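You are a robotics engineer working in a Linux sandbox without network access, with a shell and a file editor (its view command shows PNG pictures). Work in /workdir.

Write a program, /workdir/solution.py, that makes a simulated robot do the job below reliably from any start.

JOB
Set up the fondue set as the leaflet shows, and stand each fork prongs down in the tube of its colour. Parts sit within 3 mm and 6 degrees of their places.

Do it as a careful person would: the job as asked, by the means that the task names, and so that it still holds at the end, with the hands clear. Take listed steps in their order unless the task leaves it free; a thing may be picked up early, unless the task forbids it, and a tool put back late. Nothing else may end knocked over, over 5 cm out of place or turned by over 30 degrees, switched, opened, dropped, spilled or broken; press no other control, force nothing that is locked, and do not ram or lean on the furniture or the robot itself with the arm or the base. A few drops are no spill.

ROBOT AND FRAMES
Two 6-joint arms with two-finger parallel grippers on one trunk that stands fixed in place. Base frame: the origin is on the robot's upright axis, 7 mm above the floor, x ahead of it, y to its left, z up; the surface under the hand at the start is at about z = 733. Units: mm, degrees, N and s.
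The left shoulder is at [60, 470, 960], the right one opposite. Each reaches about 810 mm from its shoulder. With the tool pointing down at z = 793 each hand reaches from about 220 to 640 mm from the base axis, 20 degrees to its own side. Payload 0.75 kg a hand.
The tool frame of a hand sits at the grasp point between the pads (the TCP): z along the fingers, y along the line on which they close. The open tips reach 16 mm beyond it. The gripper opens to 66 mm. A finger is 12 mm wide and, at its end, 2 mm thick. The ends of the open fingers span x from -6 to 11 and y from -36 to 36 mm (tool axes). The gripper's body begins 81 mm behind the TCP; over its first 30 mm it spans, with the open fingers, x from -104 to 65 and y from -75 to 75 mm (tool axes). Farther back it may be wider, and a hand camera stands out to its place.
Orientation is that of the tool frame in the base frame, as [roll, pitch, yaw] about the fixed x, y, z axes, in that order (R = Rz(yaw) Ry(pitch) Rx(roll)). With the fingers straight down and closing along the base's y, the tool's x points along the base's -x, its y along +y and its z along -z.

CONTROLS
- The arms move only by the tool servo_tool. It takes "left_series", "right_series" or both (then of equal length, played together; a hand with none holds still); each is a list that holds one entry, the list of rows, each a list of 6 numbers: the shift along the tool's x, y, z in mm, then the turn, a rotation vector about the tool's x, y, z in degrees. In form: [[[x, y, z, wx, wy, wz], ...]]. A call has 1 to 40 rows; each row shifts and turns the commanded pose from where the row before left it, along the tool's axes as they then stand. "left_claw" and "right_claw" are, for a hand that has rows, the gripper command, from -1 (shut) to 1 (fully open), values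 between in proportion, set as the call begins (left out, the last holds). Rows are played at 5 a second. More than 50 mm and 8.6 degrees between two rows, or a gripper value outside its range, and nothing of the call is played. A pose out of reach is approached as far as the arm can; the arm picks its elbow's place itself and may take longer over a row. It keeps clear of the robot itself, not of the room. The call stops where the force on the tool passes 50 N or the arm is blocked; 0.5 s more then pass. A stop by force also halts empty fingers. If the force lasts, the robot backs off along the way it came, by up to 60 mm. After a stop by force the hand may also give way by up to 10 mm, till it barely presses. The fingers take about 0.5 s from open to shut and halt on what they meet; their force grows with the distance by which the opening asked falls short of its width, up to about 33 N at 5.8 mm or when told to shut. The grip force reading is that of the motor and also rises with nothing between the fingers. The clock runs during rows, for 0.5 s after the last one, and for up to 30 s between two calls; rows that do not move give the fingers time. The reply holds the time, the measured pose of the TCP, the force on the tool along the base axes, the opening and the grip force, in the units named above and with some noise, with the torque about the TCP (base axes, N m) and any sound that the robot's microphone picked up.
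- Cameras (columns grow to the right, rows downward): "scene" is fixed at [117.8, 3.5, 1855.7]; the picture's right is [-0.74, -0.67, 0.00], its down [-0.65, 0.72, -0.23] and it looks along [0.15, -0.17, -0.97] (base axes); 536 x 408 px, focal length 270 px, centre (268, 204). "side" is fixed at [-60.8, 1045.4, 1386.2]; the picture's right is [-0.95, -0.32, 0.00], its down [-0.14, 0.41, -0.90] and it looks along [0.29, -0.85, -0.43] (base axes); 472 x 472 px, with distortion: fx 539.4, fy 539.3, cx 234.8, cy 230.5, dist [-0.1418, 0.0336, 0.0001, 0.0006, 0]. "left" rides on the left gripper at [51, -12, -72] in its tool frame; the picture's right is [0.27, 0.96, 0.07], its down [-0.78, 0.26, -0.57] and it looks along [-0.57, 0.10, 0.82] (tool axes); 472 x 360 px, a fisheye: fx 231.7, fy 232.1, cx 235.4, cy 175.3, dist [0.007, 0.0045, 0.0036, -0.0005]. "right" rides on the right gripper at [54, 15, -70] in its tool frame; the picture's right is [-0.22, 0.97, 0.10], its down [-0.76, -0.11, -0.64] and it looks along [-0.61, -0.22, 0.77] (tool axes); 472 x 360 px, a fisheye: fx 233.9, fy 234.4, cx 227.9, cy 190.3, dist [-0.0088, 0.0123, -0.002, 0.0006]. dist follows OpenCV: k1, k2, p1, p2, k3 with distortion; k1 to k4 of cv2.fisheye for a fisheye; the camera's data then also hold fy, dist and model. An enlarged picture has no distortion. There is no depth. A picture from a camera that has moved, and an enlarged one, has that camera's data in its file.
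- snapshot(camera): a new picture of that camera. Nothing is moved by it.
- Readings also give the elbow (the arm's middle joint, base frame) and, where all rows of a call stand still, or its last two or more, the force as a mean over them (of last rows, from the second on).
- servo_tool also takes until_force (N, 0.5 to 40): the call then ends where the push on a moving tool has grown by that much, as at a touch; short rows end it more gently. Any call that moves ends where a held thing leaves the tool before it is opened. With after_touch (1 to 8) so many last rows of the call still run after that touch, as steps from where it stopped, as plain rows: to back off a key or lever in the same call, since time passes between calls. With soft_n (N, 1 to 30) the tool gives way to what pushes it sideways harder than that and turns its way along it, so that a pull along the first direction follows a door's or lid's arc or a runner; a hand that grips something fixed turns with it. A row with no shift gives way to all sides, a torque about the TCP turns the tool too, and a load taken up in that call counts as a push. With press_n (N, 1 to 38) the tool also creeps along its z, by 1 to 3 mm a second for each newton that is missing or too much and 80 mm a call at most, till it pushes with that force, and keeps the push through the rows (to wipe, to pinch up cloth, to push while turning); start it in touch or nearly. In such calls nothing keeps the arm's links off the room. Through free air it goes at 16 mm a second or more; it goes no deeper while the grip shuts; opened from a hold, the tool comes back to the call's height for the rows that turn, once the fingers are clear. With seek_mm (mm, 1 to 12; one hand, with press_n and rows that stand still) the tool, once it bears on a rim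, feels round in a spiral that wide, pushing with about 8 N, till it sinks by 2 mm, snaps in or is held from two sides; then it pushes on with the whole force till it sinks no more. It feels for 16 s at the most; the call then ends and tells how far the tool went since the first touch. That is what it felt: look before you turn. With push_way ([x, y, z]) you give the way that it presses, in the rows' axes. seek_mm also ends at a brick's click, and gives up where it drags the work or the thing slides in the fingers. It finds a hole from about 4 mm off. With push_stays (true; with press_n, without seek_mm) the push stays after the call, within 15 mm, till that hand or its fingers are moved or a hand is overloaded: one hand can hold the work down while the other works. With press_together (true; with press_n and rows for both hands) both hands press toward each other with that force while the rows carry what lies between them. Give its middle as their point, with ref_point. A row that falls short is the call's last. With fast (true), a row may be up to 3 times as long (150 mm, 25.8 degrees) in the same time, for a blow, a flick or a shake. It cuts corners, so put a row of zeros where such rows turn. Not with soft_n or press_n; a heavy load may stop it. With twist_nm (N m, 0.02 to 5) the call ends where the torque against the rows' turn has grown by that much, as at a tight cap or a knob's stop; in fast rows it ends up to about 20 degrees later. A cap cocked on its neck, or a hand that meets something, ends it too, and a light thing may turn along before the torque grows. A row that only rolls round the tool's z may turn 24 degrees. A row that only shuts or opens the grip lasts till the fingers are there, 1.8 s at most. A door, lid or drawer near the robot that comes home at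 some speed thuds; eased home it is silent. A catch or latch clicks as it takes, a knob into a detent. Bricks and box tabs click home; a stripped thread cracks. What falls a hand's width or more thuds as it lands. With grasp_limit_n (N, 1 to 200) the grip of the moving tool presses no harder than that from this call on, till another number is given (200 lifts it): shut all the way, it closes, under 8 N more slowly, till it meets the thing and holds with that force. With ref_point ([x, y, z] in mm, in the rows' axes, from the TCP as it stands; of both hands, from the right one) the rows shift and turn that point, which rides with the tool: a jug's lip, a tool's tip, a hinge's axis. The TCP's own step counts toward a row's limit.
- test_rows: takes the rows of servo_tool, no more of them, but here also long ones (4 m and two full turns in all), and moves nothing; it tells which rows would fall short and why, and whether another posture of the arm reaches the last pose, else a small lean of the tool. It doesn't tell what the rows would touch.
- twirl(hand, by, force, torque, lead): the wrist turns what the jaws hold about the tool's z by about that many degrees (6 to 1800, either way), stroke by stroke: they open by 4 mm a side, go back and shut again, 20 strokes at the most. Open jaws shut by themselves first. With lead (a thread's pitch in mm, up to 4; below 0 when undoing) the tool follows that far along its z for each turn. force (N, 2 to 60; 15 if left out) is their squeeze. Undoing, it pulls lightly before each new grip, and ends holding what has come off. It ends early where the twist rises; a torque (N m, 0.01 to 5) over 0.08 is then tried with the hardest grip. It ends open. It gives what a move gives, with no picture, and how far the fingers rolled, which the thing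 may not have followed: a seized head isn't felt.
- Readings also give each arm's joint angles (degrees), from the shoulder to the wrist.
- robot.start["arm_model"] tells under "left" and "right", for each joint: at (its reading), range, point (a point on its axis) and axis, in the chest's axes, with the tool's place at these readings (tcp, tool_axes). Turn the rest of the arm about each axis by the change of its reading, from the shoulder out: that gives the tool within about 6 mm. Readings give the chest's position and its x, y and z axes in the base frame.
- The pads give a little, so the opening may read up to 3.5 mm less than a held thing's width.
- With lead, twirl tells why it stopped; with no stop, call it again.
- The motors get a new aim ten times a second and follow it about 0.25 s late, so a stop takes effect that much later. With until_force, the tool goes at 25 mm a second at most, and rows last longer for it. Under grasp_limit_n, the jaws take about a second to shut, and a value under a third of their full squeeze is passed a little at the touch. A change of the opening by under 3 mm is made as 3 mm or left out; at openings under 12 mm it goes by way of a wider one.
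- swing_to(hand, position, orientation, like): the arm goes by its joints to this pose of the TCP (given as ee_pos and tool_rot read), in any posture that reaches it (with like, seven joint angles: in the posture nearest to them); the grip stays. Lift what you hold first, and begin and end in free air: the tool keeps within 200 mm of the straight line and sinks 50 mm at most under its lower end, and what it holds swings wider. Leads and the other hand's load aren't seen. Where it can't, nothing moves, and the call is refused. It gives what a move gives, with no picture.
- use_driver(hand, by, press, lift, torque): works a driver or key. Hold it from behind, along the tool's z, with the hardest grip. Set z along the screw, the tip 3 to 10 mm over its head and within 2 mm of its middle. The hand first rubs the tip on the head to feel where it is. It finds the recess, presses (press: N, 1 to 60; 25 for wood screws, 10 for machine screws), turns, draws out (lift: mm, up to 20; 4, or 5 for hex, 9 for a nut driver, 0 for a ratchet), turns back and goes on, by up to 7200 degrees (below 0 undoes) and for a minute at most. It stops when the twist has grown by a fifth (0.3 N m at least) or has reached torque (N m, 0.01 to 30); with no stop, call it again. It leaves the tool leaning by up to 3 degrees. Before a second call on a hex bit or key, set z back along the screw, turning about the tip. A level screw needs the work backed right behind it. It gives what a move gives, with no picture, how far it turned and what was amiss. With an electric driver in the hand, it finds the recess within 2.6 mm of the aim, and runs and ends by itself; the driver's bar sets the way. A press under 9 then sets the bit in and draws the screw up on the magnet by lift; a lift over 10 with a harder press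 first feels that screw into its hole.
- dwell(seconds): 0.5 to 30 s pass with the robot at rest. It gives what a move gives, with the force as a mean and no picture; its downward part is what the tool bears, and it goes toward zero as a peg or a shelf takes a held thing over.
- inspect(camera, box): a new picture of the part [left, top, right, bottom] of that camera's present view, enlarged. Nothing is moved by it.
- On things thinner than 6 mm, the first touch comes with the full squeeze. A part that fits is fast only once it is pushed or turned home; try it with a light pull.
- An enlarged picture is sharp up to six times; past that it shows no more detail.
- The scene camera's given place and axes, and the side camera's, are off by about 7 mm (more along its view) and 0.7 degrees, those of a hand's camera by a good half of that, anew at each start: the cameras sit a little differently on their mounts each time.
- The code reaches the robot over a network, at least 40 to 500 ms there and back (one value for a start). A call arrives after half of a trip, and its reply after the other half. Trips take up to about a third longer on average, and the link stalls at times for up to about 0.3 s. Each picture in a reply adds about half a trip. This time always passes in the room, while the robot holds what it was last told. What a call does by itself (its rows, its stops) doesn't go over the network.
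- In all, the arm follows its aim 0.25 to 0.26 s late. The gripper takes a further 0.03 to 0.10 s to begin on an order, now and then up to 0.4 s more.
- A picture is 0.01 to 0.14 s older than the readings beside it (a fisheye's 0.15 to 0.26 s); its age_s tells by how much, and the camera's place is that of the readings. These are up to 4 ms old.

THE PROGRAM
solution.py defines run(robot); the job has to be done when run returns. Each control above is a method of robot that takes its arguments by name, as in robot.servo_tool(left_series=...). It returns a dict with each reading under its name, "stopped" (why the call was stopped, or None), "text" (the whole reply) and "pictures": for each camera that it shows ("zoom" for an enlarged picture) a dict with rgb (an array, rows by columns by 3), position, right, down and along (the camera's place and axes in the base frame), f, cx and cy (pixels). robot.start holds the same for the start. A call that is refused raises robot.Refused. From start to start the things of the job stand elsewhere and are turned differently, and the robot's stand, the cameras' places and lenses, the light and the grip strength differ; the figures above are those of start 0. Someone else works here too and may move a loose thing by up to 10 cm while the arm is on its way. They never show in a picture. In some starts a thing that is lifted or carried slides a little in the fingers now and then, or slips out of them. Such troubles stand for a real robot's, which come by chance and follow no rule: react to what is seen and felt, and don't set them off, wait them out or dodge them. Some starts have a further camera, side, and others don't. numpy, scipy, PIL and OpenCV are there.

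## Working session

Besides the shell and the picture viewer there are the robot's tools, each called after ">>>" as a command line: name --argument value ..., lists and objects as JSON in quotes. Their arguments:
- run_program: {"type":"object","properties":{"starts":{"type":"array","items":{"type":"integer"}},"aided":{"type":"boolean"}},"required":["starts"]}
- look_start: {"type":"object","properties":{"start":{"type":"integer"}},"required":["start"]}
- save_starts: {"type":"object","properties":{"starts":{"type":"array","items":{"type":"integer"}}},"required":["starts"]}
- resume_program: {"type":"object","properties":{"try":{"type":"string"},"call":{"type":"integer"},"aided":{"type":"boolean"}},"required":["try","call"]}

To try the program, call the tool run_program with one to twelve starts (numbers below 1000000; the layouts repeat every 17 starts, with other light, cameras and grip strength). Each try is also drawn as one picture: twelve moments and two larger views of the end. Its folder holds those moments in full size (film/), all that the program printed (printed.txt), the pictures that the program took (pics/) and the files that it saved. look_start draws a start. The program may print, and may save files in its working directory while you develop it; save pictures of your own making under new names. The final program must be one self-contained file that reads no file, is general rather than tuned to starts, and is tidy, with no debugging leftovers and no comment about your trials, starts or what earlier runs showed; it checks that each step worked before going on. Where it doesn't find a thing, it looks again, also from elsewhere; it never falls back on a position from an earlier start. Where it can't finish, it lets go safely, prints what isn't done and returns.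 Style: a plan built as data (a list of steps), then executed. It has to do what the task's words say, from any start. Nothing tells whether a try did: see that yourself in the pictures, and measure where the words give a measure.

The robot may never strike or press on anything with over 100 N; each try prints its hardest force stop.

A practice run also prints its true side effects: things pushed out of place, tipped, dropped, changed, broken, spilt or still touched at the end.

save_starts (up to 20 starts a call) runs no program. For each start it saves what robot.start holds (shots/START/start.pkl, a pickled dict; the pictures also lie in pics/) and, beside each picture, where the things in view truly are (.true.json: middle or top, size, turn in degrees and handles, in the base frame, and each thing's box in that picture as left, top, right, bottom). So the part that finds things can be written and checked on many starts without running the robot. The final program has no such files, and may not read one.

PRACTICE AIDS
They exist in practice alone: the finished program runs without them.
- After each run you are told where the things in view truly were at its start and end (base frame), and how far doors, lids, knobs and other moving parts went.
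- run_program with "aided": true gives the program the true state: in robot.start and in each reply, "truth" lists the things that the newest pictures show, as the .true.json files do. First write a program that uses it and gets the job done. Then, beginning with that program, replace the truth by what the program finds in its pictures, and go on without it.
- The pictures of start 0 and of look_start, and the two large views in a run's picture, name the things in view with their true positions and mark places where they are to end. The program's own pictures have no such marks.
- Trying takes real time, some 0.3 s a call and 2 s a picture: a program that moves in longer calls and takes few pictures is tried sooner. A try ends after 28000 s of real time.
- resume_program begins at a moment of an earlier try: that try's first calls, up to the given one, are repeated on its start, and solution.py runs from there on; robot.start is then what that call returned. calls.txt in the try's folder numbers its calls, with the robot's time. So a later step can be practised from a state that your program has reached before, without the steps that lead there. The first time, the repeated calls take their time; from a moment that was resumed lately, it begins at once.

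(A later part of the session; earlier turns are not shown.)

```bash
cd /workdir && cat src/g_arm.py src/k_main.py
```

```text
# ---------------------------------------------------------------------------
# The arms: kinematics, the shape of a hand, and moves that allow for soft joints
# ---------------------------------------------------------------------------

UPPER_ARM, UPPER_BEND, FOREARM, WRIST = 305.8, 11.27, 300.0, 199.7
JOINT_AXES = (2, 1, 1, 2, 1, 2)
JOINT_LIMITS = np.array([[-130, -65, 28, -160, 12, -166], [130, 67, 160, 160, 118, 166]])
JOINT_COMFORT = np.array([[-70, -35, 55, -70, 35, -115], [70, 52, 135, 70, 95, 115]])
TOLERANCES = np.array([0.5, 0.5, 0.8, 0.45, 0.45, 0.45])    # of a fine move, along and round the base axes

# By how many degrees the joints trail their commands.
DROOP = np.array([0, -0.11, 0, 0, 0, 0])
FRICTION = np.array([0.2, 0.54, 0.22, 0.1, 0.15, 0.15])
SAG = np.array([0, 0.145, 0.073, 0.55, 0.3, 0])             # for each N m of the arm's own weight
COMPLIANCE = np.array([0.7, 0.68, 0.5, 2.0, 0.6, 9.2])      # for each N m of a load


def chain(q):
    """The frames of the six joints and of the tool, from the shoulder."""
    links = (turn(2, q[0]), turn(1, q[1] + UPPER_BEND), shift(z=UPPER_ARM) @ turn(1, q[2] - UPPER_BEND),
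             shift(z=FOREARM) @ turn(2, q[3]), turn(1, q[4]), turn(2, q[5]), shift(z=WRIST))
    return np.array(list(itertools.accumulate(links, np.matmul)))


def solve(tools):
    """Joint angles for tool poses given from the shoulder; out of reach, the elbow is straight."""
    wrist = tools[..., :3, 3] - WRIST * tools[..., :3, 2]
    heading, out = np.arctan2(wrist[..., 1], wrist[..., 0]), np.hypot(wrist[..., 0], wrist[..., 1])
    cosine = np.clip(((wrist ** 2).sum(-1) - UPPER_ARM ** 2 - FOREARM ** 2) / (2 * UPPER_ARM * FOREARM), -1, 1)
    elbow = np.arccos(cosine)
    lean = np.arctan2(out, wrist[..., 2]) - np.arctan2(FOREARM * np.sin(elbow), UPPER_ARM + FOREARM * cosine)
    ahead = np.stack([np.cos(heading), np.sin(heading), 0 * heading], -1)
    c, s = np.cos(lean + elbow)[..., None], np.sin(lean + elbow)[..., None]
    m = np.stack([c * ahead - s * UP, np.cross(UP, ahead), s * ahead + c * UP], -2) @ tools[..., :3, :3]
    q = [heading, lean, elbow, np.arctan2(m[..., 1, 2], m[..., 0, 2]), np.arccos(np.clip(m[..., 2, 2], -1, 1)),
         np.arctan2(m[..., 2, 1], -m[..., 2, 0])]
    return np.degrees(np.stack(q, -1)) + [0, -UPPER_BEND, UPPER_BEND, 0, 0, 0]


def strain(q, slack=0.0):
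    """Zero in easy postures, 4 for each joint at its limit, and infinite beyond that and the slack."""
    over = np.maximum((q[..., None, :] - JOINT_COMFORT) / (JOINT_LIMITS - JOINT_COMFORT), 0).max(-2)
    allowed = ((q >= JOINT_LIMITS[0] - slack) & (q <= JOINT_LIMITS[1] + slack)).all(-1)
    return np.where(allowed, 4 * (over ** 2).sum(-1), np.inf)


def burden(q, mass):
    """Zero until the arm stretches so far that its shoulder has hardly the strength to lift it and its load."""
    upper, fore, roll, pitch = np.radians([q[..., 1] + UPPER_BEND, q[..., 1] + q[..., 2], q[..., 3], q[..., 4]])
    elbow = UPPER_ARM * np.sin(upper)
    wrist = elbow + FOREARM * np.sin(fore)
    outward = np.sin(fore) * np.cos(pitch) + np.cos(fore) * np.sin(pitch) * np.cos(roll)
    torque = 0.00981 * (0.96 * elbow + 1.56 * wrist + 90 * outward + mass * (wrist + WRIST * outward + 30))
    return 1.6 * np.maximum(torque - 10.7, 0) ** 4


def torques(frames, point, mass, joints=6):
    """The torques with which the first joints bear a mass at a point."""
    levers = (np.cross(point - frames[:6, :3, 3], UP) * frames[range(6), :3, JOINT_AXES]).sum(1)
    return 0.00981 * mass * levers * (np.arange(6) < joints)


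HAND_BODY = (Wedge((-76, -22, 35, -75, 75), (-101, -22, 35, -75, 75)),
             Wedge((-101, -36, 30, -30, 30), (-150, -32, 30, -30, 30)),
             Wedge((-81, -110, -36, -28, 28), (-140, -110, -36, -28, 28)),
             Wedge((-62, 35, 68, -30, 30), (-105, 35, 72, -30, 30)))
ARM_RADIUS = 45.0
HAND = Shape(*HAND_BODY, Round(HERE, -WRIST - 30, -150, ARM_RADIUS))
LINK = Shape(Round(HERE, -FOREARM - 40, 0, ARM_RADIUS))
MOUNT = Shape(Block((-300, -640, 700), (180, 640, 831)), *[Round(shift(60, y), 831, 1000, 80) for y in (-470, 470)])


def finger_wedges(opening, tip, root, edges=()):
    """The two fingers between a section at their tip and one further back."""
    return [Wedge(*[(z, x0, x1, sign * (opening / 2 + y0), sign * (opening / 2 + y1))
                    for z, x0, x1, y0, y1 in (tip, root)], edges) for sign in (-1, 1)]


def seen_fingers(opening):
    """The fingers' ends as the camera on the same hand sees their edges."""
    return Shape(*finger_wedges(opening, (14.94, -1.24, 8.81, -0.16, 1.48), (-30, -18, 17.5, 4.54, 21.6),
                                ((0, 4), (1, 5), (2, 6), (0, 1))))


@functools.lru_cache(None)
def whole_fingers(opening):
    middle = (-30, -18, 21, 3.5, 21.6)
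    return Shape(*finger_wedges(opening, (FINGER_TIP, -2.7, 8.7, 0, 1.8), middle),
                 *finger_wedges(opening, middle, (-76, -25, 30, 4, 25)))


@functools.lru_cache(None)
def hand_points(opening):
    """Points on a hand, each with the room that it should be given."""
    solids = whole_fingers(opening).solids
    points = np.vstack([solid.surface(7 if solid in solids[:2] else 17) for solid in solids + HAND_BODY])
    return points, np.clip(0.15 * (FINGER_TIP - 8 - points[:, 2]), 0, 6)


class Trouble(Exception):
    """A step didn't go as planned."""


class NoWay(Trouble):
    """An arm can't get somewhere, and hasn't moved."""


class Friction:
    """For each joint, a filter of the middle and the half width of its lag, beyond what the model gives."""

    def __init__(self):
        self.mean, self.covariance = np.zeros((6, 2)), np.tile(np.diag([0.15, 0.1]) ** 2, (6, 1, 1))

    @property
    def plausible(self):
        """Whether the lag is no more than friction and load can explain."""
        return np.abs(self.mean).sum(1).max() < 1.5

    def loosen(self, middle, width):
        self.covariance[:, 0, 0] += np.square(middle)
        self.covariance[:, 1, 1] += np.square(width)

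    def lag(self, slack):
        return self.mean[:, 0] + slack * self.mean[:, 1]

    def spill(self, slack):
        return self.covariance[:, 0] + slack[:, None] * self.covariance[:, 1]

    def variance(self, slack):
        return (self.spill(slack) * np.c_[np.ones(6), slack]).sum(1)

    def learn(self, slack, miss, noise):
        spill = self.spill(slack)
        gain = spill * ((np.abs(slack) > 0.9) / (self.variance(slack) + noise ** 2))[:, None]
        self.mean += gain * miss[:, None]
        self.covariance -= gain[:, :, None] * spill[:, None]


class Arm:
    """One arm. As a frame, it is the tool's pose by the joint readings and their believed offsets."""

    def __init__(self, robot, belief, side):
        self.robot, self.belief, self.side = robot, belief, side
        self.sign = 1 if side == "left" else -1
        self.shoulder = shift(60, 470 * self.sign, 960)
        self.base = Frame(belief, None, self.shoulder, loose((8, 8, 2.5, 0.15, 0.15, 0.15)))
        self.offsets = belief.allot(6)
        belief.fade(self.offsets, np.diag([1.2, 0.5, 0.5, 3, 3, 3.5]) ** 2)
        self.wobble = loose((0.25, 0.25, 0.25, 0.08, 0.08, 0.08))
        self.hand = Frame(belief, self, HERE, self.wobble)
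        self.joints, self.opening, self.claw, self.held, self.mass = np.zeros(6), WIDEST, WIDEST, None, 0.0
        self.note(robot.start)
        self.lens = robot.start["pictures"][side]
        mount = inverse(self.shoulder @ chain(self.joints)[-1]) @ camera_pose(self.lens)
        self.camera = Frame(belief, self.hand, mount, loose((3, 3, 5, 0.5, 0.5, 0.5)))
        self.command, self.slack, self.friction = self.joints.copy(), np.zeros(6), Friction()
        self.parked, self.settled = False, True
        self.haste = 1.0            # the share of its full speed at which it travels
        self.source = None          # the frame in which, and the pose at which, it took up what it holds
        self.ceiling = -np.inf      # the height from which the hand came straight down to where it is

    def note(self, reply):
        """Takes the readings out of a reply."""
        rotation = Rotation.from_euler("xyz", reply[self.side + "_tool_rot"], degrees=True).as_matrix()
        self.note_tool(pose(reply[self.side + "_ee_pos"], rotation))
        self.opening = reply[self.side + "_opening"]

    def note_tool(self, tool):
        joints = solve(inverse(self.shoulder) @ tool)
        self.belief.fade(self.hand.index, self.wobble, math.exp(-norm(joints - self.joints) / 20))
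        self.joints = joints

    def frames(self):
        return self.base.pose @ chain(self.joints + self.belief.mean[self.offsets])

    @property
    def pose(self):
        return self.frames()[-1]

    @property
    def empty(self):
        """Whether the fingers have shut on nothing."""
        return self.opening < 1.2

    @property
    def pace(self):
        """The millimetres that it travels in a row."""
        return 36 * self.haste / (1 + 0.3 * bool(self.held) + 5 * self.mass)

    def slopes(self):
        slopes = self.base.slopes()
        slopes[:, self.offsets] = np.transpose([adjoint(f)[:, 3 + k] for f, k in zip(self.frames(), JOINT_AXES)])
        return slopes

    def joints_for(self, tools):
        """The readings at which the hand truly has these poses."""
        return solve(inverse(self.base.pose) @ tools @ inverse(self.hand.local)) - self.belief.mean[self.offsets]

    def allows(self, path):
        """Which postures are about within the joints' limits, or at least no farther beyond them than it is now."""
        low, high = np.minimum(JOINT_LIMITS[0] - 6, self.joints - 2), np.maximum(JOINT_LIMITS[1] + 6, self.joints + 2)
        return ((path >= low) & (path <= high)).all(-1)

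    def tool_at(self, joints):
        return self.base.pose @ chain(joints + self.belief.mean[self.offsets])[-1] @ self.hand.local

    def links_at(self, tools):
        """Points along the middle of the forearm and the wrist, for these poses of the hand."""
        heading, lean = np.radians(self.joints_for(tools)[..., :2] + [0, UPPER_BEND]).T
        elbows = self.shoulder[:3, 3] + UPPER_ARM * np.c_[np.sin(lean) * np.cos(heading),
                                                          np.sin(lean) * np.sin(heading), np.cos(lean)]
        wrists = tools[:, :3, 3] - WRIST * tools[:, :3, 2]
        return np.concatenate([np.linspace(elbows, wrists, 10, axis=1), (wrists + 35 * tools[:, :3, 2])[:, None]], 1)

    def body(self):
        """The fingers, the hand and the forearm, as shapes with their poses."""
        return [(whole_fingers(round(self.opening)), self.hand.pose), (HAND, self.hand.pose), (LINK, self.frames()[3])]

    def claim(self):
        """The room that the other arm leaves to this one: with a load, it may still go up or down."""
        heights = (-90, -45, 0, 45) if self.held else (0,)
        return [(shape, shift(z=z) @ place) for shape, place in self.body() for z in heights]

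    def fisheye(self, points):
        """The pixels of the hand's camera at which points of the base frame show."""
        seen = apply(inverse(self.camera.pose), points)
        angle = np.arctan2(np.hypot(seen[:, 0], seen[:, 1]), seen[:, 2])
        return unit(seen[:, :2]) * angle[:, None] * self.lens["f"] + [self.lens["cx"], self.lens["cy"]]

    def faces(self, points):
        """Which points, given in the tool's frame, lie in the field of the hand's camera."""
        pixels, size = self.fisheye(apply(self.hand.pose, points)), self.lens["rgb"].shape[1::-1]
        return ((pixels > 50) & (pixels < np.subtract(size, 50))).all(1)

    def lag(self, q, slack):
        """How far the command stands ahead of joints that are pushed forward (slack 1), back (-1) or not at all."""
        frames = chain(q)
        elbow, wrist, tool = frames[2, :3, 3], frames[4, :3, 3], frames[-1]
        own = (torques(frames, elbow / 2, 0.8, 2) + torques(frames, (elbow + wrist) / 2, 1.1, 3)
               + torques(frames, wrist + 90 * tool[:3, 2], 1.0))
        load = torques(frames, apply(tool @ self.held.local, self.held.shape.middle), self.mass) if self.held else 0
        friction = FRICTION + 0.07 * abs(own) + 0.3 * COMPLIANCE * abs(load)
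        return DROOP + SAG * own + COMPLIANCE * load + slack * friction + self.friction.lag(slack)

    def load(self, mass):
        """Tells the arm what it bears from now on."""
        before, self.mass = self.lag(self.joints, self.slack), mass
        change = self.lag(self.joints, self.slack) - before
        self.friction.loosen(0.4 * change, 0.1 * change)

    def swing(self, tool):
        """Goes by the joints to a pose as the readings give it."""
        q = solve(inverse(self.shoulder) @ tool)
        like = np.insert(q * [-self.sign, 1, 1, -self.sign, 1, -self.sign], 2, 0)
        angles = Rotation.from_matrix(tool[:3, :3]).as_euler("xyz", degrees=True)
        reply = self.robot.swing_to(hand=self.side, position=tool[:3, 3].tolist(), orientation=angles.tolist(),
                                    like=like.tolist())
        self.command, self.slack, self.friction, self.settled = q, np.sign(q - self.joints), Friction(), False
        self.note(reply)
        if reply["stopped"]:
            self.command = self.joints
            raise Trouble(f"the {self.side} arm was stopped ({reply['stopped']})")

    def regain(self):
        """Swings to where it is, which makes the command known again after a move that was cut short."""
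        self.friction = Friction()
        self.command = self.joints + self.lag(self.joints, np.zeros(6))
        with contextlib.suppress(Trouble, self.robot.Refused):
            self.swing(self.shoulder @ chain(self.command)[-1])
        self.slack = np.zeros(6)

    def play(self, commands, **options):
        """Sends joint commands as rows; a long step between two of them is split."""
        tools = [chain(self.command)[-1]]
        for before, after in zip([self.command, *commands], commands):
            distance, angle = gap(tools[-1], chain(after)[-1])
            count = int(max(distance / 45, angle / 7.5)) + 1
            tools += [chain(q)[-1] for q in np.linspace(before, after, count + 1)[1:]]
        moves = [inverse(a) @ b for a, b in zip(tools, tools[1:])]
        rows = [np.r_[move[:3, 3], to_rotvec(move)].tolist() for move in moves]
        options[self.side + "_claw"], self.settled = 2 * self.claw / WIDEST - 1, False
        for first in range(0, len(rows), 40):
            reply = self.robot.servo_tool(**{self.side + "_series": [rows[first:first + 40]]}, **options)
            self.note(reply)
            if reply["stopped"] or "out of reach" in reply["text"]:
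                self.haste = 0.7
                self.regain()
                raise Trouble(f"the {self.side} arm was stopped ({reply['stopped'] or 'out of reach'})")
        self.command = commands[-1]
        if self.held and self.empty:
            raise Trouble(f"the {self.held.name} has left the {self.side} hand")

    def follow(self, path, free=True):
        """Moves through joint readings, one for each row. In free air this teaches the friction
        of all joints; near a touch, only that of a shoulder that lifts."""
        slacks = np.clip(np.diff([self.joints, *path], axis=0) / 0.02, -1, 1)
        commands = [q + self.lag(q, slack) for q, slack in zip(path, slacks)]
        if np.abs(slacks[0] - self.slack)[:3].max() > 0.6:
            commands.insert(0, self.joints + self.lag(self.joints, 0.8 * slacks[0]))
        far = 1 - math.exp(-norm(path[-1] - self.joints) / 30)
        self.friction.loosen(0.04 + 0.1 * far, 0.01 + 0.03 * far)
        self.parked = False
        self.play(commands)
        self.slack = slacks[-1]
        telling = self.slack if free else np.minimum(self.slack, 0) * [0, 1, 0, 0, 0, 0]
        self.friction.learn(telling, self.command - self.joints - self.lag(self.joints, self.slack), 0.12 + 0.15 * far)

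    def straight(self, tool, pace=12.0):
        """Moves the hand straight to a pose, by about so many millimetres a row."""
        start = self.hand.pose
        distance, angle = gap(start, tool)
        shares = eased(int(max(distance / pace, angle / 3)) + 1)
        path = self.joints_for(np.array([blend(start, tool, share) for share in shares]))
        if not self.allows(path).all():
            raise NoWay(f"the {self.side} arm can't go straight there")
        self.follow(path)

    def creep(self, tool, point, prices, free):
        """A short move that brings a point of the hand to its place. The three large joints never stop
        just where they should, so each one moves only if that is worth its price."""
        wanted, spot = self.joints_for(tool) - self.joints, apply(self.hand.pose, point)
        effects = np.transpose([np.r_[np.radians(np.cross(f[:3, k], spot - f[:3, 3])), f[:3, k]]
                                for f, k in zip(self.frames(), JOINT_AXES)]) / TOLERANCES[:, None]
        options, lifting = [], 25 * (self.mass * burden(self.joints, self.mass) > 1.3)
        for moving in itertools.product((False, True), repeat=3):
            used, change = np.array([*moving, True, True, True]), np.zeros(6)
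            change[used] = np.linalg.lstsq(effects[:, used], effects @ wanted, rcond=None)[0]
            price = np.dot(moving, prices) + lifting * (change[1] < 0)
            options.append((norm(effects @ (change - wanted)) ** 2 + price, moving, change))
        change = min(options, key=lambda option: option[:2])[2]
        self.follow(self.joints + eased(int(gap(self.hand.pose, tool)[0] / 3) + 1)[:, None] * change, free)

    def offset(self, tool, point):
        """How far a point of the hand is from where it would be at this pose."""
        return apply(self.hand.pose, point) - apply(tool, point)

    def hover(self, tool, point, height, tolerance, rounds=8, free=True):
        """Comes to rest at a height over a pose, within the tolerance sideways."""
        for prices in np.outer(1.3 ** np.arange(rounds), (1.8, 1.0, 3.0)):
            off = self.offset(tool, point)
            way = off[2] - height
            if norm(off[:2]) < tolerance and abs(way) < 1.5 and gap(self.hand.pose, tool)[1] < 0.6 + 0.6 * tolerance:
                break
            short = way if abs(way) < 1.2 else 0.15 * way * (way > 10)
            self.creep(shift(z=height + short) @ tool, point, prices, free)

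    def sink(self, tool, point, floor=0.0):
        """Goes down to a height over a pose, or until it bears lightly on something; returns the height."""
        height, stalls, stride = self.offset(tool, point)[2], 0, 4.5
        while height > floor + 0.9 and stalls < 2:
            aim = max(height - stride, floor) - 2.5 * stalls
            self.creep(shift(z=aim) @ tool, point, (9, 0, 18), False)
            before, height = height, self.offset(tool, point)[2]
            if before - height < 0.3 * (before - aim):
                stalls += 1
            else:
                stalls, stride = 0, min(stride + 1.5, 10)
        if stalls:
            self.relax()
        return height

    def relax(self):
        """Stops pushing."""
        self.follow([self.joints], free=False)

    def grip(self, opening, rows=3, **options):
        self.claw = float(np.clip(opening, 0, WIDEST))
        self.play([self.command] * rows, **options)


def eased(count):
    """Shares of a way, one for each row, that begin and end gently."""
    if count < 3:
        return np.arange(1, count + 1) / count
    speeds = np.minimum(np.minimum(np.arange(count + 2), np.arange(count + 2)[::-1]) + 0.6, 2.6)
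    return np.cumsum(speeds) / speeds.sum()


# ---------------------------------------------------------------------------
# The plan, and carrying it out
# ---------------------------------------------------------------------------

TRIES = 6


def make_plan(world, tubes):
    """The steps of the leaflet. Sockets and tubes are filled from the far side to the near one."""
    def farness(place):
        return -norm((world.slab.pose @ place)[:2, 3] - world.arms[0].shoulder[:2, 3])

    seat = SEAT @ FLOOR
    cup = Step("set the burner cup in its seat", [world.cup], seat @ turn(2, -15), 6, 1)
    tin = Step("put the fuel tin in the cup", [world.tin], seat @ shift(z=4), 18, 2, (cup,), allowed=(6, 6))
    cover = Step("put the cover on the burner", [world.cover], seat @ flat(0, 0, 22, 15), 10, 3, (cup, tin))
    legs = [Step("stand a leg in its socket", world.legs, socket @ FLOOR, 23, 4, allowed=(7, 12))
            for socket in sorted(SOCKETS, key=farness)]
    ring = Step("set the iron ring on the legs", [world.ring], seat @ shift(z=80), 9, 5, tuple(legs),
                (cup, cover), allowed=(3, 4))
    pot = Step("set the caquelon on the ring", [world.pot], seat @ shift(z=85), 7, 6, (ring,))
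    forks = [Step(f"stand the {fork.name} in its tube", [fork], tubes[fork.colour] @ FLOOR, 70, 7,
                  play=3.0, allowed=(25, 20))
             for fork in sorted(world.forks, key=lambda fork: farness(tubes[fork.colour]))]
    return [cup, tin, cover, *legs, ring, pot, *forks]


def attempt(worker, action, *arguments):
    """The result of an action, or None after a trouble, from which the worker then recovers."""
    troubles = (Trouble, worker.robot.Refused, np.linalg.LinAlgError)
    try:
        return action(*arguments)
    except troubles as trouble:
        print(f"Trouble: {trouble}.")
    for remedy in (worker.recover, worker.recover, worker.recover, worker.retreat):
        with contextlib.suppress(*troubles):
            remedy()
            break
    return None


def judge(plan):
    """A step is done if its part is in its place. One that is only just within its limits
    is done anew while tries are left and it can still be moved."""
    for step in reversed(plan):
        if step.part and step.part.seated:
            step.riders = tuple(later for later in plan if later.part and step in later.guides)
            pinned = (any(later.part and step in later.after for later in plan)
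                      or bool(step.riders) and not step.part.kind.has_handle)
            step.done = pinned or step.tries == TRIES or step.passes()
        else:
            step.part, step.riders, step.done = None, (), False


def next_step(plan):
    ready = [step for step in plan
             if not step.done and step.tries < TRIES and all(other.done for other in step.guides + step.after)]
    return min(ready, key=lambda step: (step.stage, step.tries // 2), default=None)


def run(robot):
    worker = Worker(robot)
    tubes = next(filter(None, (attempt(worker, worker.prepare) for _ in range(TRIES))), None)
    if not tubes:
        print("Not done: everything, since the slab wasn't found.")
        return
    plan = make_plan(worker.world, tubes)
    while step := next_step(plan):
        step.tries += 1
        attempt(worker, worker.install, step)
        attempt(worker, worker.look_over)
        judge(plan)
    undone = [step.text for step in plan if not step.part or step.error() > 1]
    print("Not done: " + "; ".join(undone) + "." if undone else "The fondue set is set up.")
```

```bash
cd /workdir && cat src/i_plan.py
```

```text
# ---------------------------------------------------------------------------
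# Planning: grasps, places to set a thing down, routes and viewpoints
# ---------------------------------------------------------------------------

AMPLE = 45.0        # more room than this doesn't count
HOVER = 45.0        # how high over a grasp the hand comes and goes
RELEASE = 12.0      # how far the fingers open to let go
REACH = 703.0       # how far from a shoulder the slab's seat may lie
ELBOW_ROOM = 12.0   # how much more room the other arm is given than things are


def room(obstacles, points, radii=0.0):
    """For each row of points, the least room between them and the obstacles (shapes with their poses)."""
    spots, radii = points.reshape(-1, 3), np.broadcast_to(radii, points.shape[:-1]).ravel()
    least, columns = np.full(len(spots), AMPLE), np.ascontiguousarray(spots.T)
    for shape, place in obstacles:
        corners, near = apply(place, shape.corners), np.ones(len(spots), bool)
        for values, low, high in zip(columns, corners.min(0) - AMPLE, corners.max(0) + AMPLE):
            near &= (values + radii > low) & (values - radii < high)
        if near.any():
            least[near] = np.minimum(least[near], shape.distance(apply(inverse(place), spots[near])) - radii[near])
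    return least.reshape(points.shape[:-1]).min(-1)


def crowding(spare):
    return 2.5 * (1 - np.minimum(spare / 14, 1)) ** 2


def carried(poses, points):
    """The points as they lie for each of the poses."""
    return points @ poses[:, :3, :3].transpose(0, 2, 1) + poses[:, None, :3, 3]


@dataclass
class Move:
    """One pick and place. The thing is gripped as if it were turned by spin, which leaves it as it was."""
    cost: float
    arm: Arm
    grasp: Grasp
    spin: np.ndarray
    spot: np.ndarray        # where it is set down for another grasp, if it can't go to its place at once


class Planner:
    def __init__(self, world):
        self.world = world
        self.ground = None

    def mark_ground(self):
        """Notes the outline round the things as they first lie: within it there is surely table."""
        points = np.vstack([apply(inverse(self.world.table.pose) @ thing.pose, thing.kind.points)
                            for thing in self.world.others() if thing is not self.world.leaflet])
        self.ground = cv2.convexHull(points[:, :2].astype(np.float32))

    def obstacles(self, apart=None):
        return [(thing.shape, thing.pose) for thing in self.world.others(apart)]

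    def clearance(self, arm, tools, opening, apart=None, load=None):
        """The room that the arm, with a load at its pose in the hand, has to things and to the table."""
        points, radii = hand_points(round(opening))
        if load:
            points = np.vstack([points, apply(load.local, load.kind.points)])
            radii = np.pad(radii, (0, len(load.kind.points)))
        points, links = carried(tools, points), arm.links_at(tools)
        things, other = self.obstacles(apart), self.world.other_arm(arm).claim()
        around = np.min([room(things + [(MOUNT, HERE)], points, radii), room(things, links, ARM_RADIUS),
                         room(other, points, radii + ELBOW_ROOM), room(other, links, ARM_RADIUS + ELBOW_ROOM)], 0)
        return around, (points[..., 2] - radii).min(1) - self.world.table.pose[2, 3]

    @staticmethod
    def effort(arm, tools, rise, mass, slack=0.0):
        """The strain at poses of the tool and at a height over them; fingers that don't close level add to it."""
        low, high = arm.joints_for(tools), arm.joints_for(shift(z=rise) @ tools)
        return (np.maximum(strain(low, slack), strain(high, slack + 2))
                + burden(low, mass) + 15 * tools[..., 2, 1] ** 2)

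    def grasp_costs(self, arm, thing, place, costs, rise=HOVER):
        """Adds to the cost of each grasp its least cost at a place; also gives the spins with that cost."""
        kind = thing.kind
        tools = place @ kind.turns[:, None] @ kind.grips
        costs = costs + self.effort(arm, tools, rise, kind.mass)
        costs[costs > np.sort(costs, 0)[:12][-1]] = np.inf
        openings = np.array([grasp.opening for grasp in kind.grasps])
        for opening in np.unique(openings):
            chosen = np.isfinite(costs) & (openings == opening)
            if chosen.any():
                around, over = self.clearance(arm, tools[chosen], opening, thing)
                around = np.minimum(around, self.clearance(arm, shift(z=rise) @ tools[chosen], opening, thing)[0] - 5)
                points, radii = hand_points(round(opening))
                own = room([(kind.shape, place)], carried(tools[chosen], points), radii)
                costs[chosen] += np.where((around > 0.2) & (over > -2) & (own > 1),
                                          crowding(around) - 0.7 * np.minimum(over, 0), np.inf)
        return costs.min(0), kind.turns[costs.argmin(0)]

    @staticmethod
    def blindness(arm, kind):
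        """For each grasp, a cost for how little of the held part the hand's camera sees, and how nearly edge on."""
        places = np.linalg.inv(kind.grips)
        if kind.slender:
            return 25.0 * ~arm.faces(places[:, :3, 3])
        eye = arm.camera.local[:3, 3]
        shares = np.array([(arm.faces(points) & ~whole_fingers(round(grasp.width)).hides(points, eye)).mean()
                           for grasp, points in zip(kind.grasps, carried(places, thin_out(kind.points, 10)))])
        elevations = unit(carried(kind.grips, eye[None])[:, 0] - kind.points[:, 2].max() * UP)[:, 2]
        return 4 * (1 - shares / shares.max()) ** 2 + 7 * kind.level * np.maximum(1 - elevations / 0.42, 0) ** 2

    def move_for(self, thing, target, rise, shunned=()):
        """The best way to bring a thing to its target, or else to a place from which that can be done."""
        kind, picks, puts, moves = thing.kind, {}, {}, []
        own = np.array([grasp.cost + 1.5 * sum(grasp is other for other in shunned) for grasp in kind.grasps])
        for arm in self.world.arms:
            picks[arm] = self.grasp_costs(arm, thing, thing.pose, own)
            puts[arm] = self.grasp_costs(arm, thing, target, self.blindness(arm, kind), rise)[0]
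            moves.append(self.cheapest(arm, kind, picks[arm][0] + puts[arm], picks[arm][1]))
        if min(move.cost for move in moves) > 6:
            starts, ends = {arm: picks[arm][0] for arm in picks}, {arm: puts[arm] + own for arm in puts}
            for spot in self.spots(thing, starts, ends):
                onward = 4 + min(self.grasp_costs(arm, thing, spot, ends[arm])[0].min() for arm in ends)
                above = shift(z=5 * kind.thin) @ spot
                moves += [self.cheapest(arm, kind, self.grasp_costs(arm, thing, above, costs + onward)[0], spins, spot)
                          for arm, (costs, spins) in picks.items()]
        best = min(moves, key=lambda move: move.cost)
        if np.isinf(best.cost):
            raise Trouble(f"there is no way to grip the {thing.name} and to put it in its place")
        return best

    def slab_move(self):
        """A move that slides the slab nearer, if it lies beyond reach."""
        slab, arms = self.world.slab, self.world.arms
        places = np.array([HERE, *(polar(45, angle) for angle in range(0, 360, 10))]) @ slab.pose
        reaches = np.min([np.linalg.norm((places @ SEAT - arm.shoulder)[:, :2, 3], axis=1) for arm in arms], 0)
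        if reaches[0] < REACH:
            return None
        around = [(thing.shape, thing.pose) for thing in self.world.others(slab) if thing.parent is not slab]
        spot = places[np.argmin(reaches / 10 + crowding(room(around, carried(places, SLAB.points))))]
        return self.slide_for(slab, spot)

    def slide_for(self, thing, spot):
        """The best way, if there is one, to slide a thing to a spot that is close by."""
        own = np.array([grasp.cost for grasp in thing.kind.grasps])
        best = min((self.cheapest(arm, thing.kind, *self.grasp_costs(arm, thing, thing.pose, own), spot)
                    for arm in self.world.arms), key=lambda move: move.cost)
        return best if np.isfinite(best.cost) else None

    @staticmethod
    def cheapest(arm, kind, costs, spins, spot=None):
        k = np.argmin(costs)
        return Move(costs[k], arm, kind.grasps[k], spins[k], spot)

    def flat_places(self, kind, width):
        """Poses in which a thing lies on the table."""
        rest, corners = kind.rests[0], self.ground[:, 0]
        period, middle = kind.period if tilt_of(rest) < 45 else 360, apply(rest, kind.shape.middle)
        grid = map(np.arange, corners.min(0), corners.max(0), (15 if width > 50 else 25, 25))
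        return [self.world.table.pose @ flat(x, y, 0, yaw) @ shift(*-middle[:2]) @ rest
                for x, y in itertools.product(*grid)
                if cv2.pointPolygonTest(self.ground, (float(x), float(y)), True) > 0.12 * width + 8
                for yaw in np.arange(0, period or 1, 20)]

    def propped_places(self, kind, width):
        """Poses in which a thin round thing leans on the slab's edge or corner, so that fingers can reach below it."""
        (*extent, height), radius, places = SLAB_CORNER, width / 2, []
        rim = np.array([polar(radius, angle)[:2, 3] for angle in range(0, 360, 2)])
        for middle in itertools.product(range(-240, 241, 10), repeat=2):
            if 13 < radius - norm(np.maximum(np.abs(middle) - extent, 0)) < 36:
                borne = rim[(np.abs(rim + middle) < extent).all(1)]
                x, y = -unit(borne.mean(0))
                slope = height / (radius - (borne @ (x, y)).max())
                at = flat(*middle, radius * slope, math.degrees(math.atan2(y, x))) @ turn(1, math.degrees(slope))
                places += [self.world.slab.pose @ at @ turn(2, yaw) for yaw in np.arange(0, kind.period, 12)]
        return places

    def free_places(self, thing):
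        """Poses in which a thing can be set down, and a cost for how tight or awkward each one is."""
        kind, corners, slab = thing.kind, self.ground[:, 0], self.world.slab
        width = np.ptp(apply(kind.rests[0], kind.points)[:, :2], axis=0).min()
        lying = self.flat_places(kind, width)
        places = np.array(lying + (self.propped_places(kind, width) if kind.thin and slab.located else []))
        propped = np.arange(len(places)) >= len(lying)
        points, obstacles = thin_out(kind.points, 15), self.obstacles(thing) + [(MOUNT, HERE)]
        inward = unit(np.diff(corners, axis=0, append=corners[:1])[:, ::-1] * [-1, 1])
        space, overhang = np.zeros((2, len(places)))
        for batch in np.array_split(np.arange(len(places)), len(places) // 500 + 1):
            outlines = carried(places[batch], points)
            overhang[batch] = ((corners * inward).sum(1) - outlines[..., :2] @ inward.T).max((1, 2), initial=0)
            space[batch] = room(obstacles, outlines + 20 * propped[batch, None, None] * UP)
        if propped.any():
            beside = [(shape, place) for shape, place in obstacles if shape is not slab.shape]
            space[propped] = np.minimum(space[propped], room(beside, carried(places[propped], points)))
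        keep = (space > 12) & (overhang < 0.3 * width + 4)
        return places[keep], (2 * (1 - space / AMPLE) ** 2 + (overhang / 35) ** 2 + 12 * kind.thin * ~propped)[keep]

    def spots(self, thing, *moves, count=8):
        """Free places that promise easy moves, each move given as the costs of the grasps for each arm."""
        kind, (places, bounds) = thing.kind, self.free_places(thing)
        grips = kind.turns[:, None] @ kind.grips
        lying = kind.rests[0] @ grips
        spins, grasps = np.nonzero((lying[..., 2, 2] < -0.3) & (np.abs(lying[..., 2, 1]) < 0.1))
        for move in moves:
            least = np.full(len(places), np.inf)
            for arm, costs in move.items():
                usable = np.isin(grasps, np.argsort(costs)[:min(16, np.isfinite(costs).sum())])
                for spin, grasp in zip(spins[usable], grasps[usable]):
                    efforts = self.effort(arm, places @ grips[spin, grasp], HOVER, kind.mass)
                    least = np.minimum(least, costs[grasp] + efforts)
            bounds += least
        chosen = []
        for k in np.argsort(bounds)[:np.isfinite(bounds).sum()]:
            if len(chosen) < count and all(sum(gap(places[k], other)) > 45 for other in chosen):
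                chosen.append(places[k])
        return chosen

    def place_for(self, arm, places, rise, costs=0.0):
        """The place, among these, to which the hand best brings what it holds."""
        tools = places @ inverse(arm.held.local)
        costs = costs + self.effort(arm, tools, rise, arm.held.kind.mass, 4)
        best = np.argsort(costs)[:min(80, np.isfinite(costs).sum())]
        if len(best):
            around, over = self.clearance(arm, tools[best], min(arm.opening + RELEASE, WIDEST), arm.held)
            costs = np.where((around > -3) & (over > -14), costs[best] + crowding(around) - np.minimum(over, 0) / 3,
                             np.inf)
            if np.isfinite(costs.min()):
                return places[best[costs.argmin()]]
        raise Trouble(f"the {arm.held.name} can't be put down the way it is held")

    @staticmethod
    def ways(arm, goal, shares):
        """Rows of poses from the hand to the goal: by the joints, or for a level load turning about the upright."""
        start = arm.hand.pose
        path = arm.joints + shares[:, None] * (arm.joints_for(goal) - arm.joints)
        found = [np.array([arm.tool_at(q) for q in path])]
        if arm.held and arm.held.kind.level:
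            x, y, z = (np.array([start[:3, 3], goal[:3, 3]]) - arm.shoulder[:3, 3]).T
            first, last = np.c_[np.hypot(x, y), np.degrees(np.arctan2(y, x)), z]
            twist = yaw_of(goal @ inverse(start))
            for angle in (twist - math.copysign(360, twist), twist):
                found.insert(0, np.array([
                    pose((arm.shoulder @ polar(*(first + share * (last - first))))[:3, 3],
                         (turn(2, share * angle) @ blend(start, turn(2, -twist) @ goal, share))[:3, :3])
                    for share in shares]))
        return found

    def doubt(self, arm):
        """By how many millimetres the hand may be off against the things."""
        return math.sqrt(np.trace(self.world.belief.doubt(arm.hand, self.world.slab)[:3, :3]))

    def route(self, arm, goal):
        """Joint readings, one for each row, that lead the hand and its load to the goal with room to spare."""
        steps, wanted, tried = np.linspace(0, 1, 31), min(20 + 1.5 * self.doubt(arm), AMPLE - 1), []
        timings = [t ** 2 * (3 - 2 * t) for t in (steps, np.clip(1.6 * steps - 0.35, 0, 1))]
        for way in (way for shares in timings for way in self.ways(arm, goal, shares)):
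            outward = unit((way[:, :3, 3] - arm.shoulder[:3, 3]) * [1, 1, 0])
            for rise, draw in sorted(itertools.product((0, 25, 55, 95, 150, 220, 300), (0, 60, 140)), key=sum):
                tools = way.copy()
                tools[:, :3, 3] += np.sin(np.pi * steps)[:, None] * (rise * UP - draw * outward)
                path = arm.joints_for(tools)
                if not arm.allows(path).all() or np.abs(np.diff(path, axis=0)).max() > 30:
                    continue
                spare = np.minimum(*self.clearance(arm, tools, max(arm.opening, arm.claw), arm.held, arm.held))
                away = np.linalg.norm(tools[:, None, :3, 3] - tools[[0, -1], :3, 3], axis=2)
                need = np.minimum((spare[[0, -1]] - 1.5 + 0.25 * away).min(1), wanted)
                if (spare >= need).all():
                    return self.paced(arm, tools, path)
                tried.append(((spare - np.minimum(need, 6)).min(), len(tried), tools, path))
        if not tried or max(tried)[0] < 0:
            raise NoWay(f"the {arm.side} arm finds no free way")
        return self.paced(arm, *max(tried)[2:])

    @staticmethod
    def paced(arm, tools, path):
        gaps = np.array([gap(a, b) for a, b in zip(tools, tools[1:])])
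        efforts = np.max([gaps[:, 0], 5.5 * gaps[:, 1], 4.5 * np.abs(np.diff(path, axis=0)).max(1)], 0) / arm.pace
        marks = np.r_[0, np.cumsum(efforts + 1e-6)]
        return np.transpose([np.interp(eased(int(marks[-1]) + 1) * marks[-1], marks, q) for q in path.T])

    def viewpoints(self, arm, points, distances, seen_from=(), apart=None, along=np.zeros(3)):
        """Poses of the hand from which its camera sees the points. The best come first: those that are
        unlike the ones it has had, and that look along a given line."""
        aim = shift(*points.mean(0))
        tools = np.array([aim @ turn(2, heading) @ turn(1, 180 - lean) @ turn(2, roll) @ shift(20, 0, -distance)
                          for lean in (10, 25, 40, 55, 68) for heading in range(0, 360, 20)
                          for roll in range(-120, 121, 40) for distance in distances])
        joints = arm.joints_for(tools)
        costs = strain(joints) + burden(joints, 0) + np.abs(joints - arm.joints).max(1) / 150
        costs += np.linalg.norm(tools[:, :3, 3] - aim[:3, 3], axis=1) / 150
        costs += 8 * (1 - abs(tools[:, :3, 2] @ along)) ** 2
        for other in seen_from:
            costs += 4 * np.exp(-np.linalg.norm((joints - other) * [1, 1, 1, 1, 1.5, 0.6], axis=1) / 50)
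        best = np.argsort(costs)[:min(150, np.isfinite(costs).sum())]
        if not len(best):
            return []
        spare = np.minimum(*self.clearance(arm, shift(z=-1.5 * self.doubt(arm)) @ tools[best], arm.claw))
        best, obstacles = best[spare > 30][:60], self.obstacles(apart) + self.world.other_arm(arm).body()
        for k in best:
            eye = (tools[k] @ arm.camera.local)[:3, 3]
            hidden = [shape.hides(apply(inverse(at), points), apply(inverse(at), eye)) for shape, at in obstacles]
            costs[k] += 8 * np.any(hidden, 0).mean()
        return tools[best[np.argsort(costs[best])]]
```

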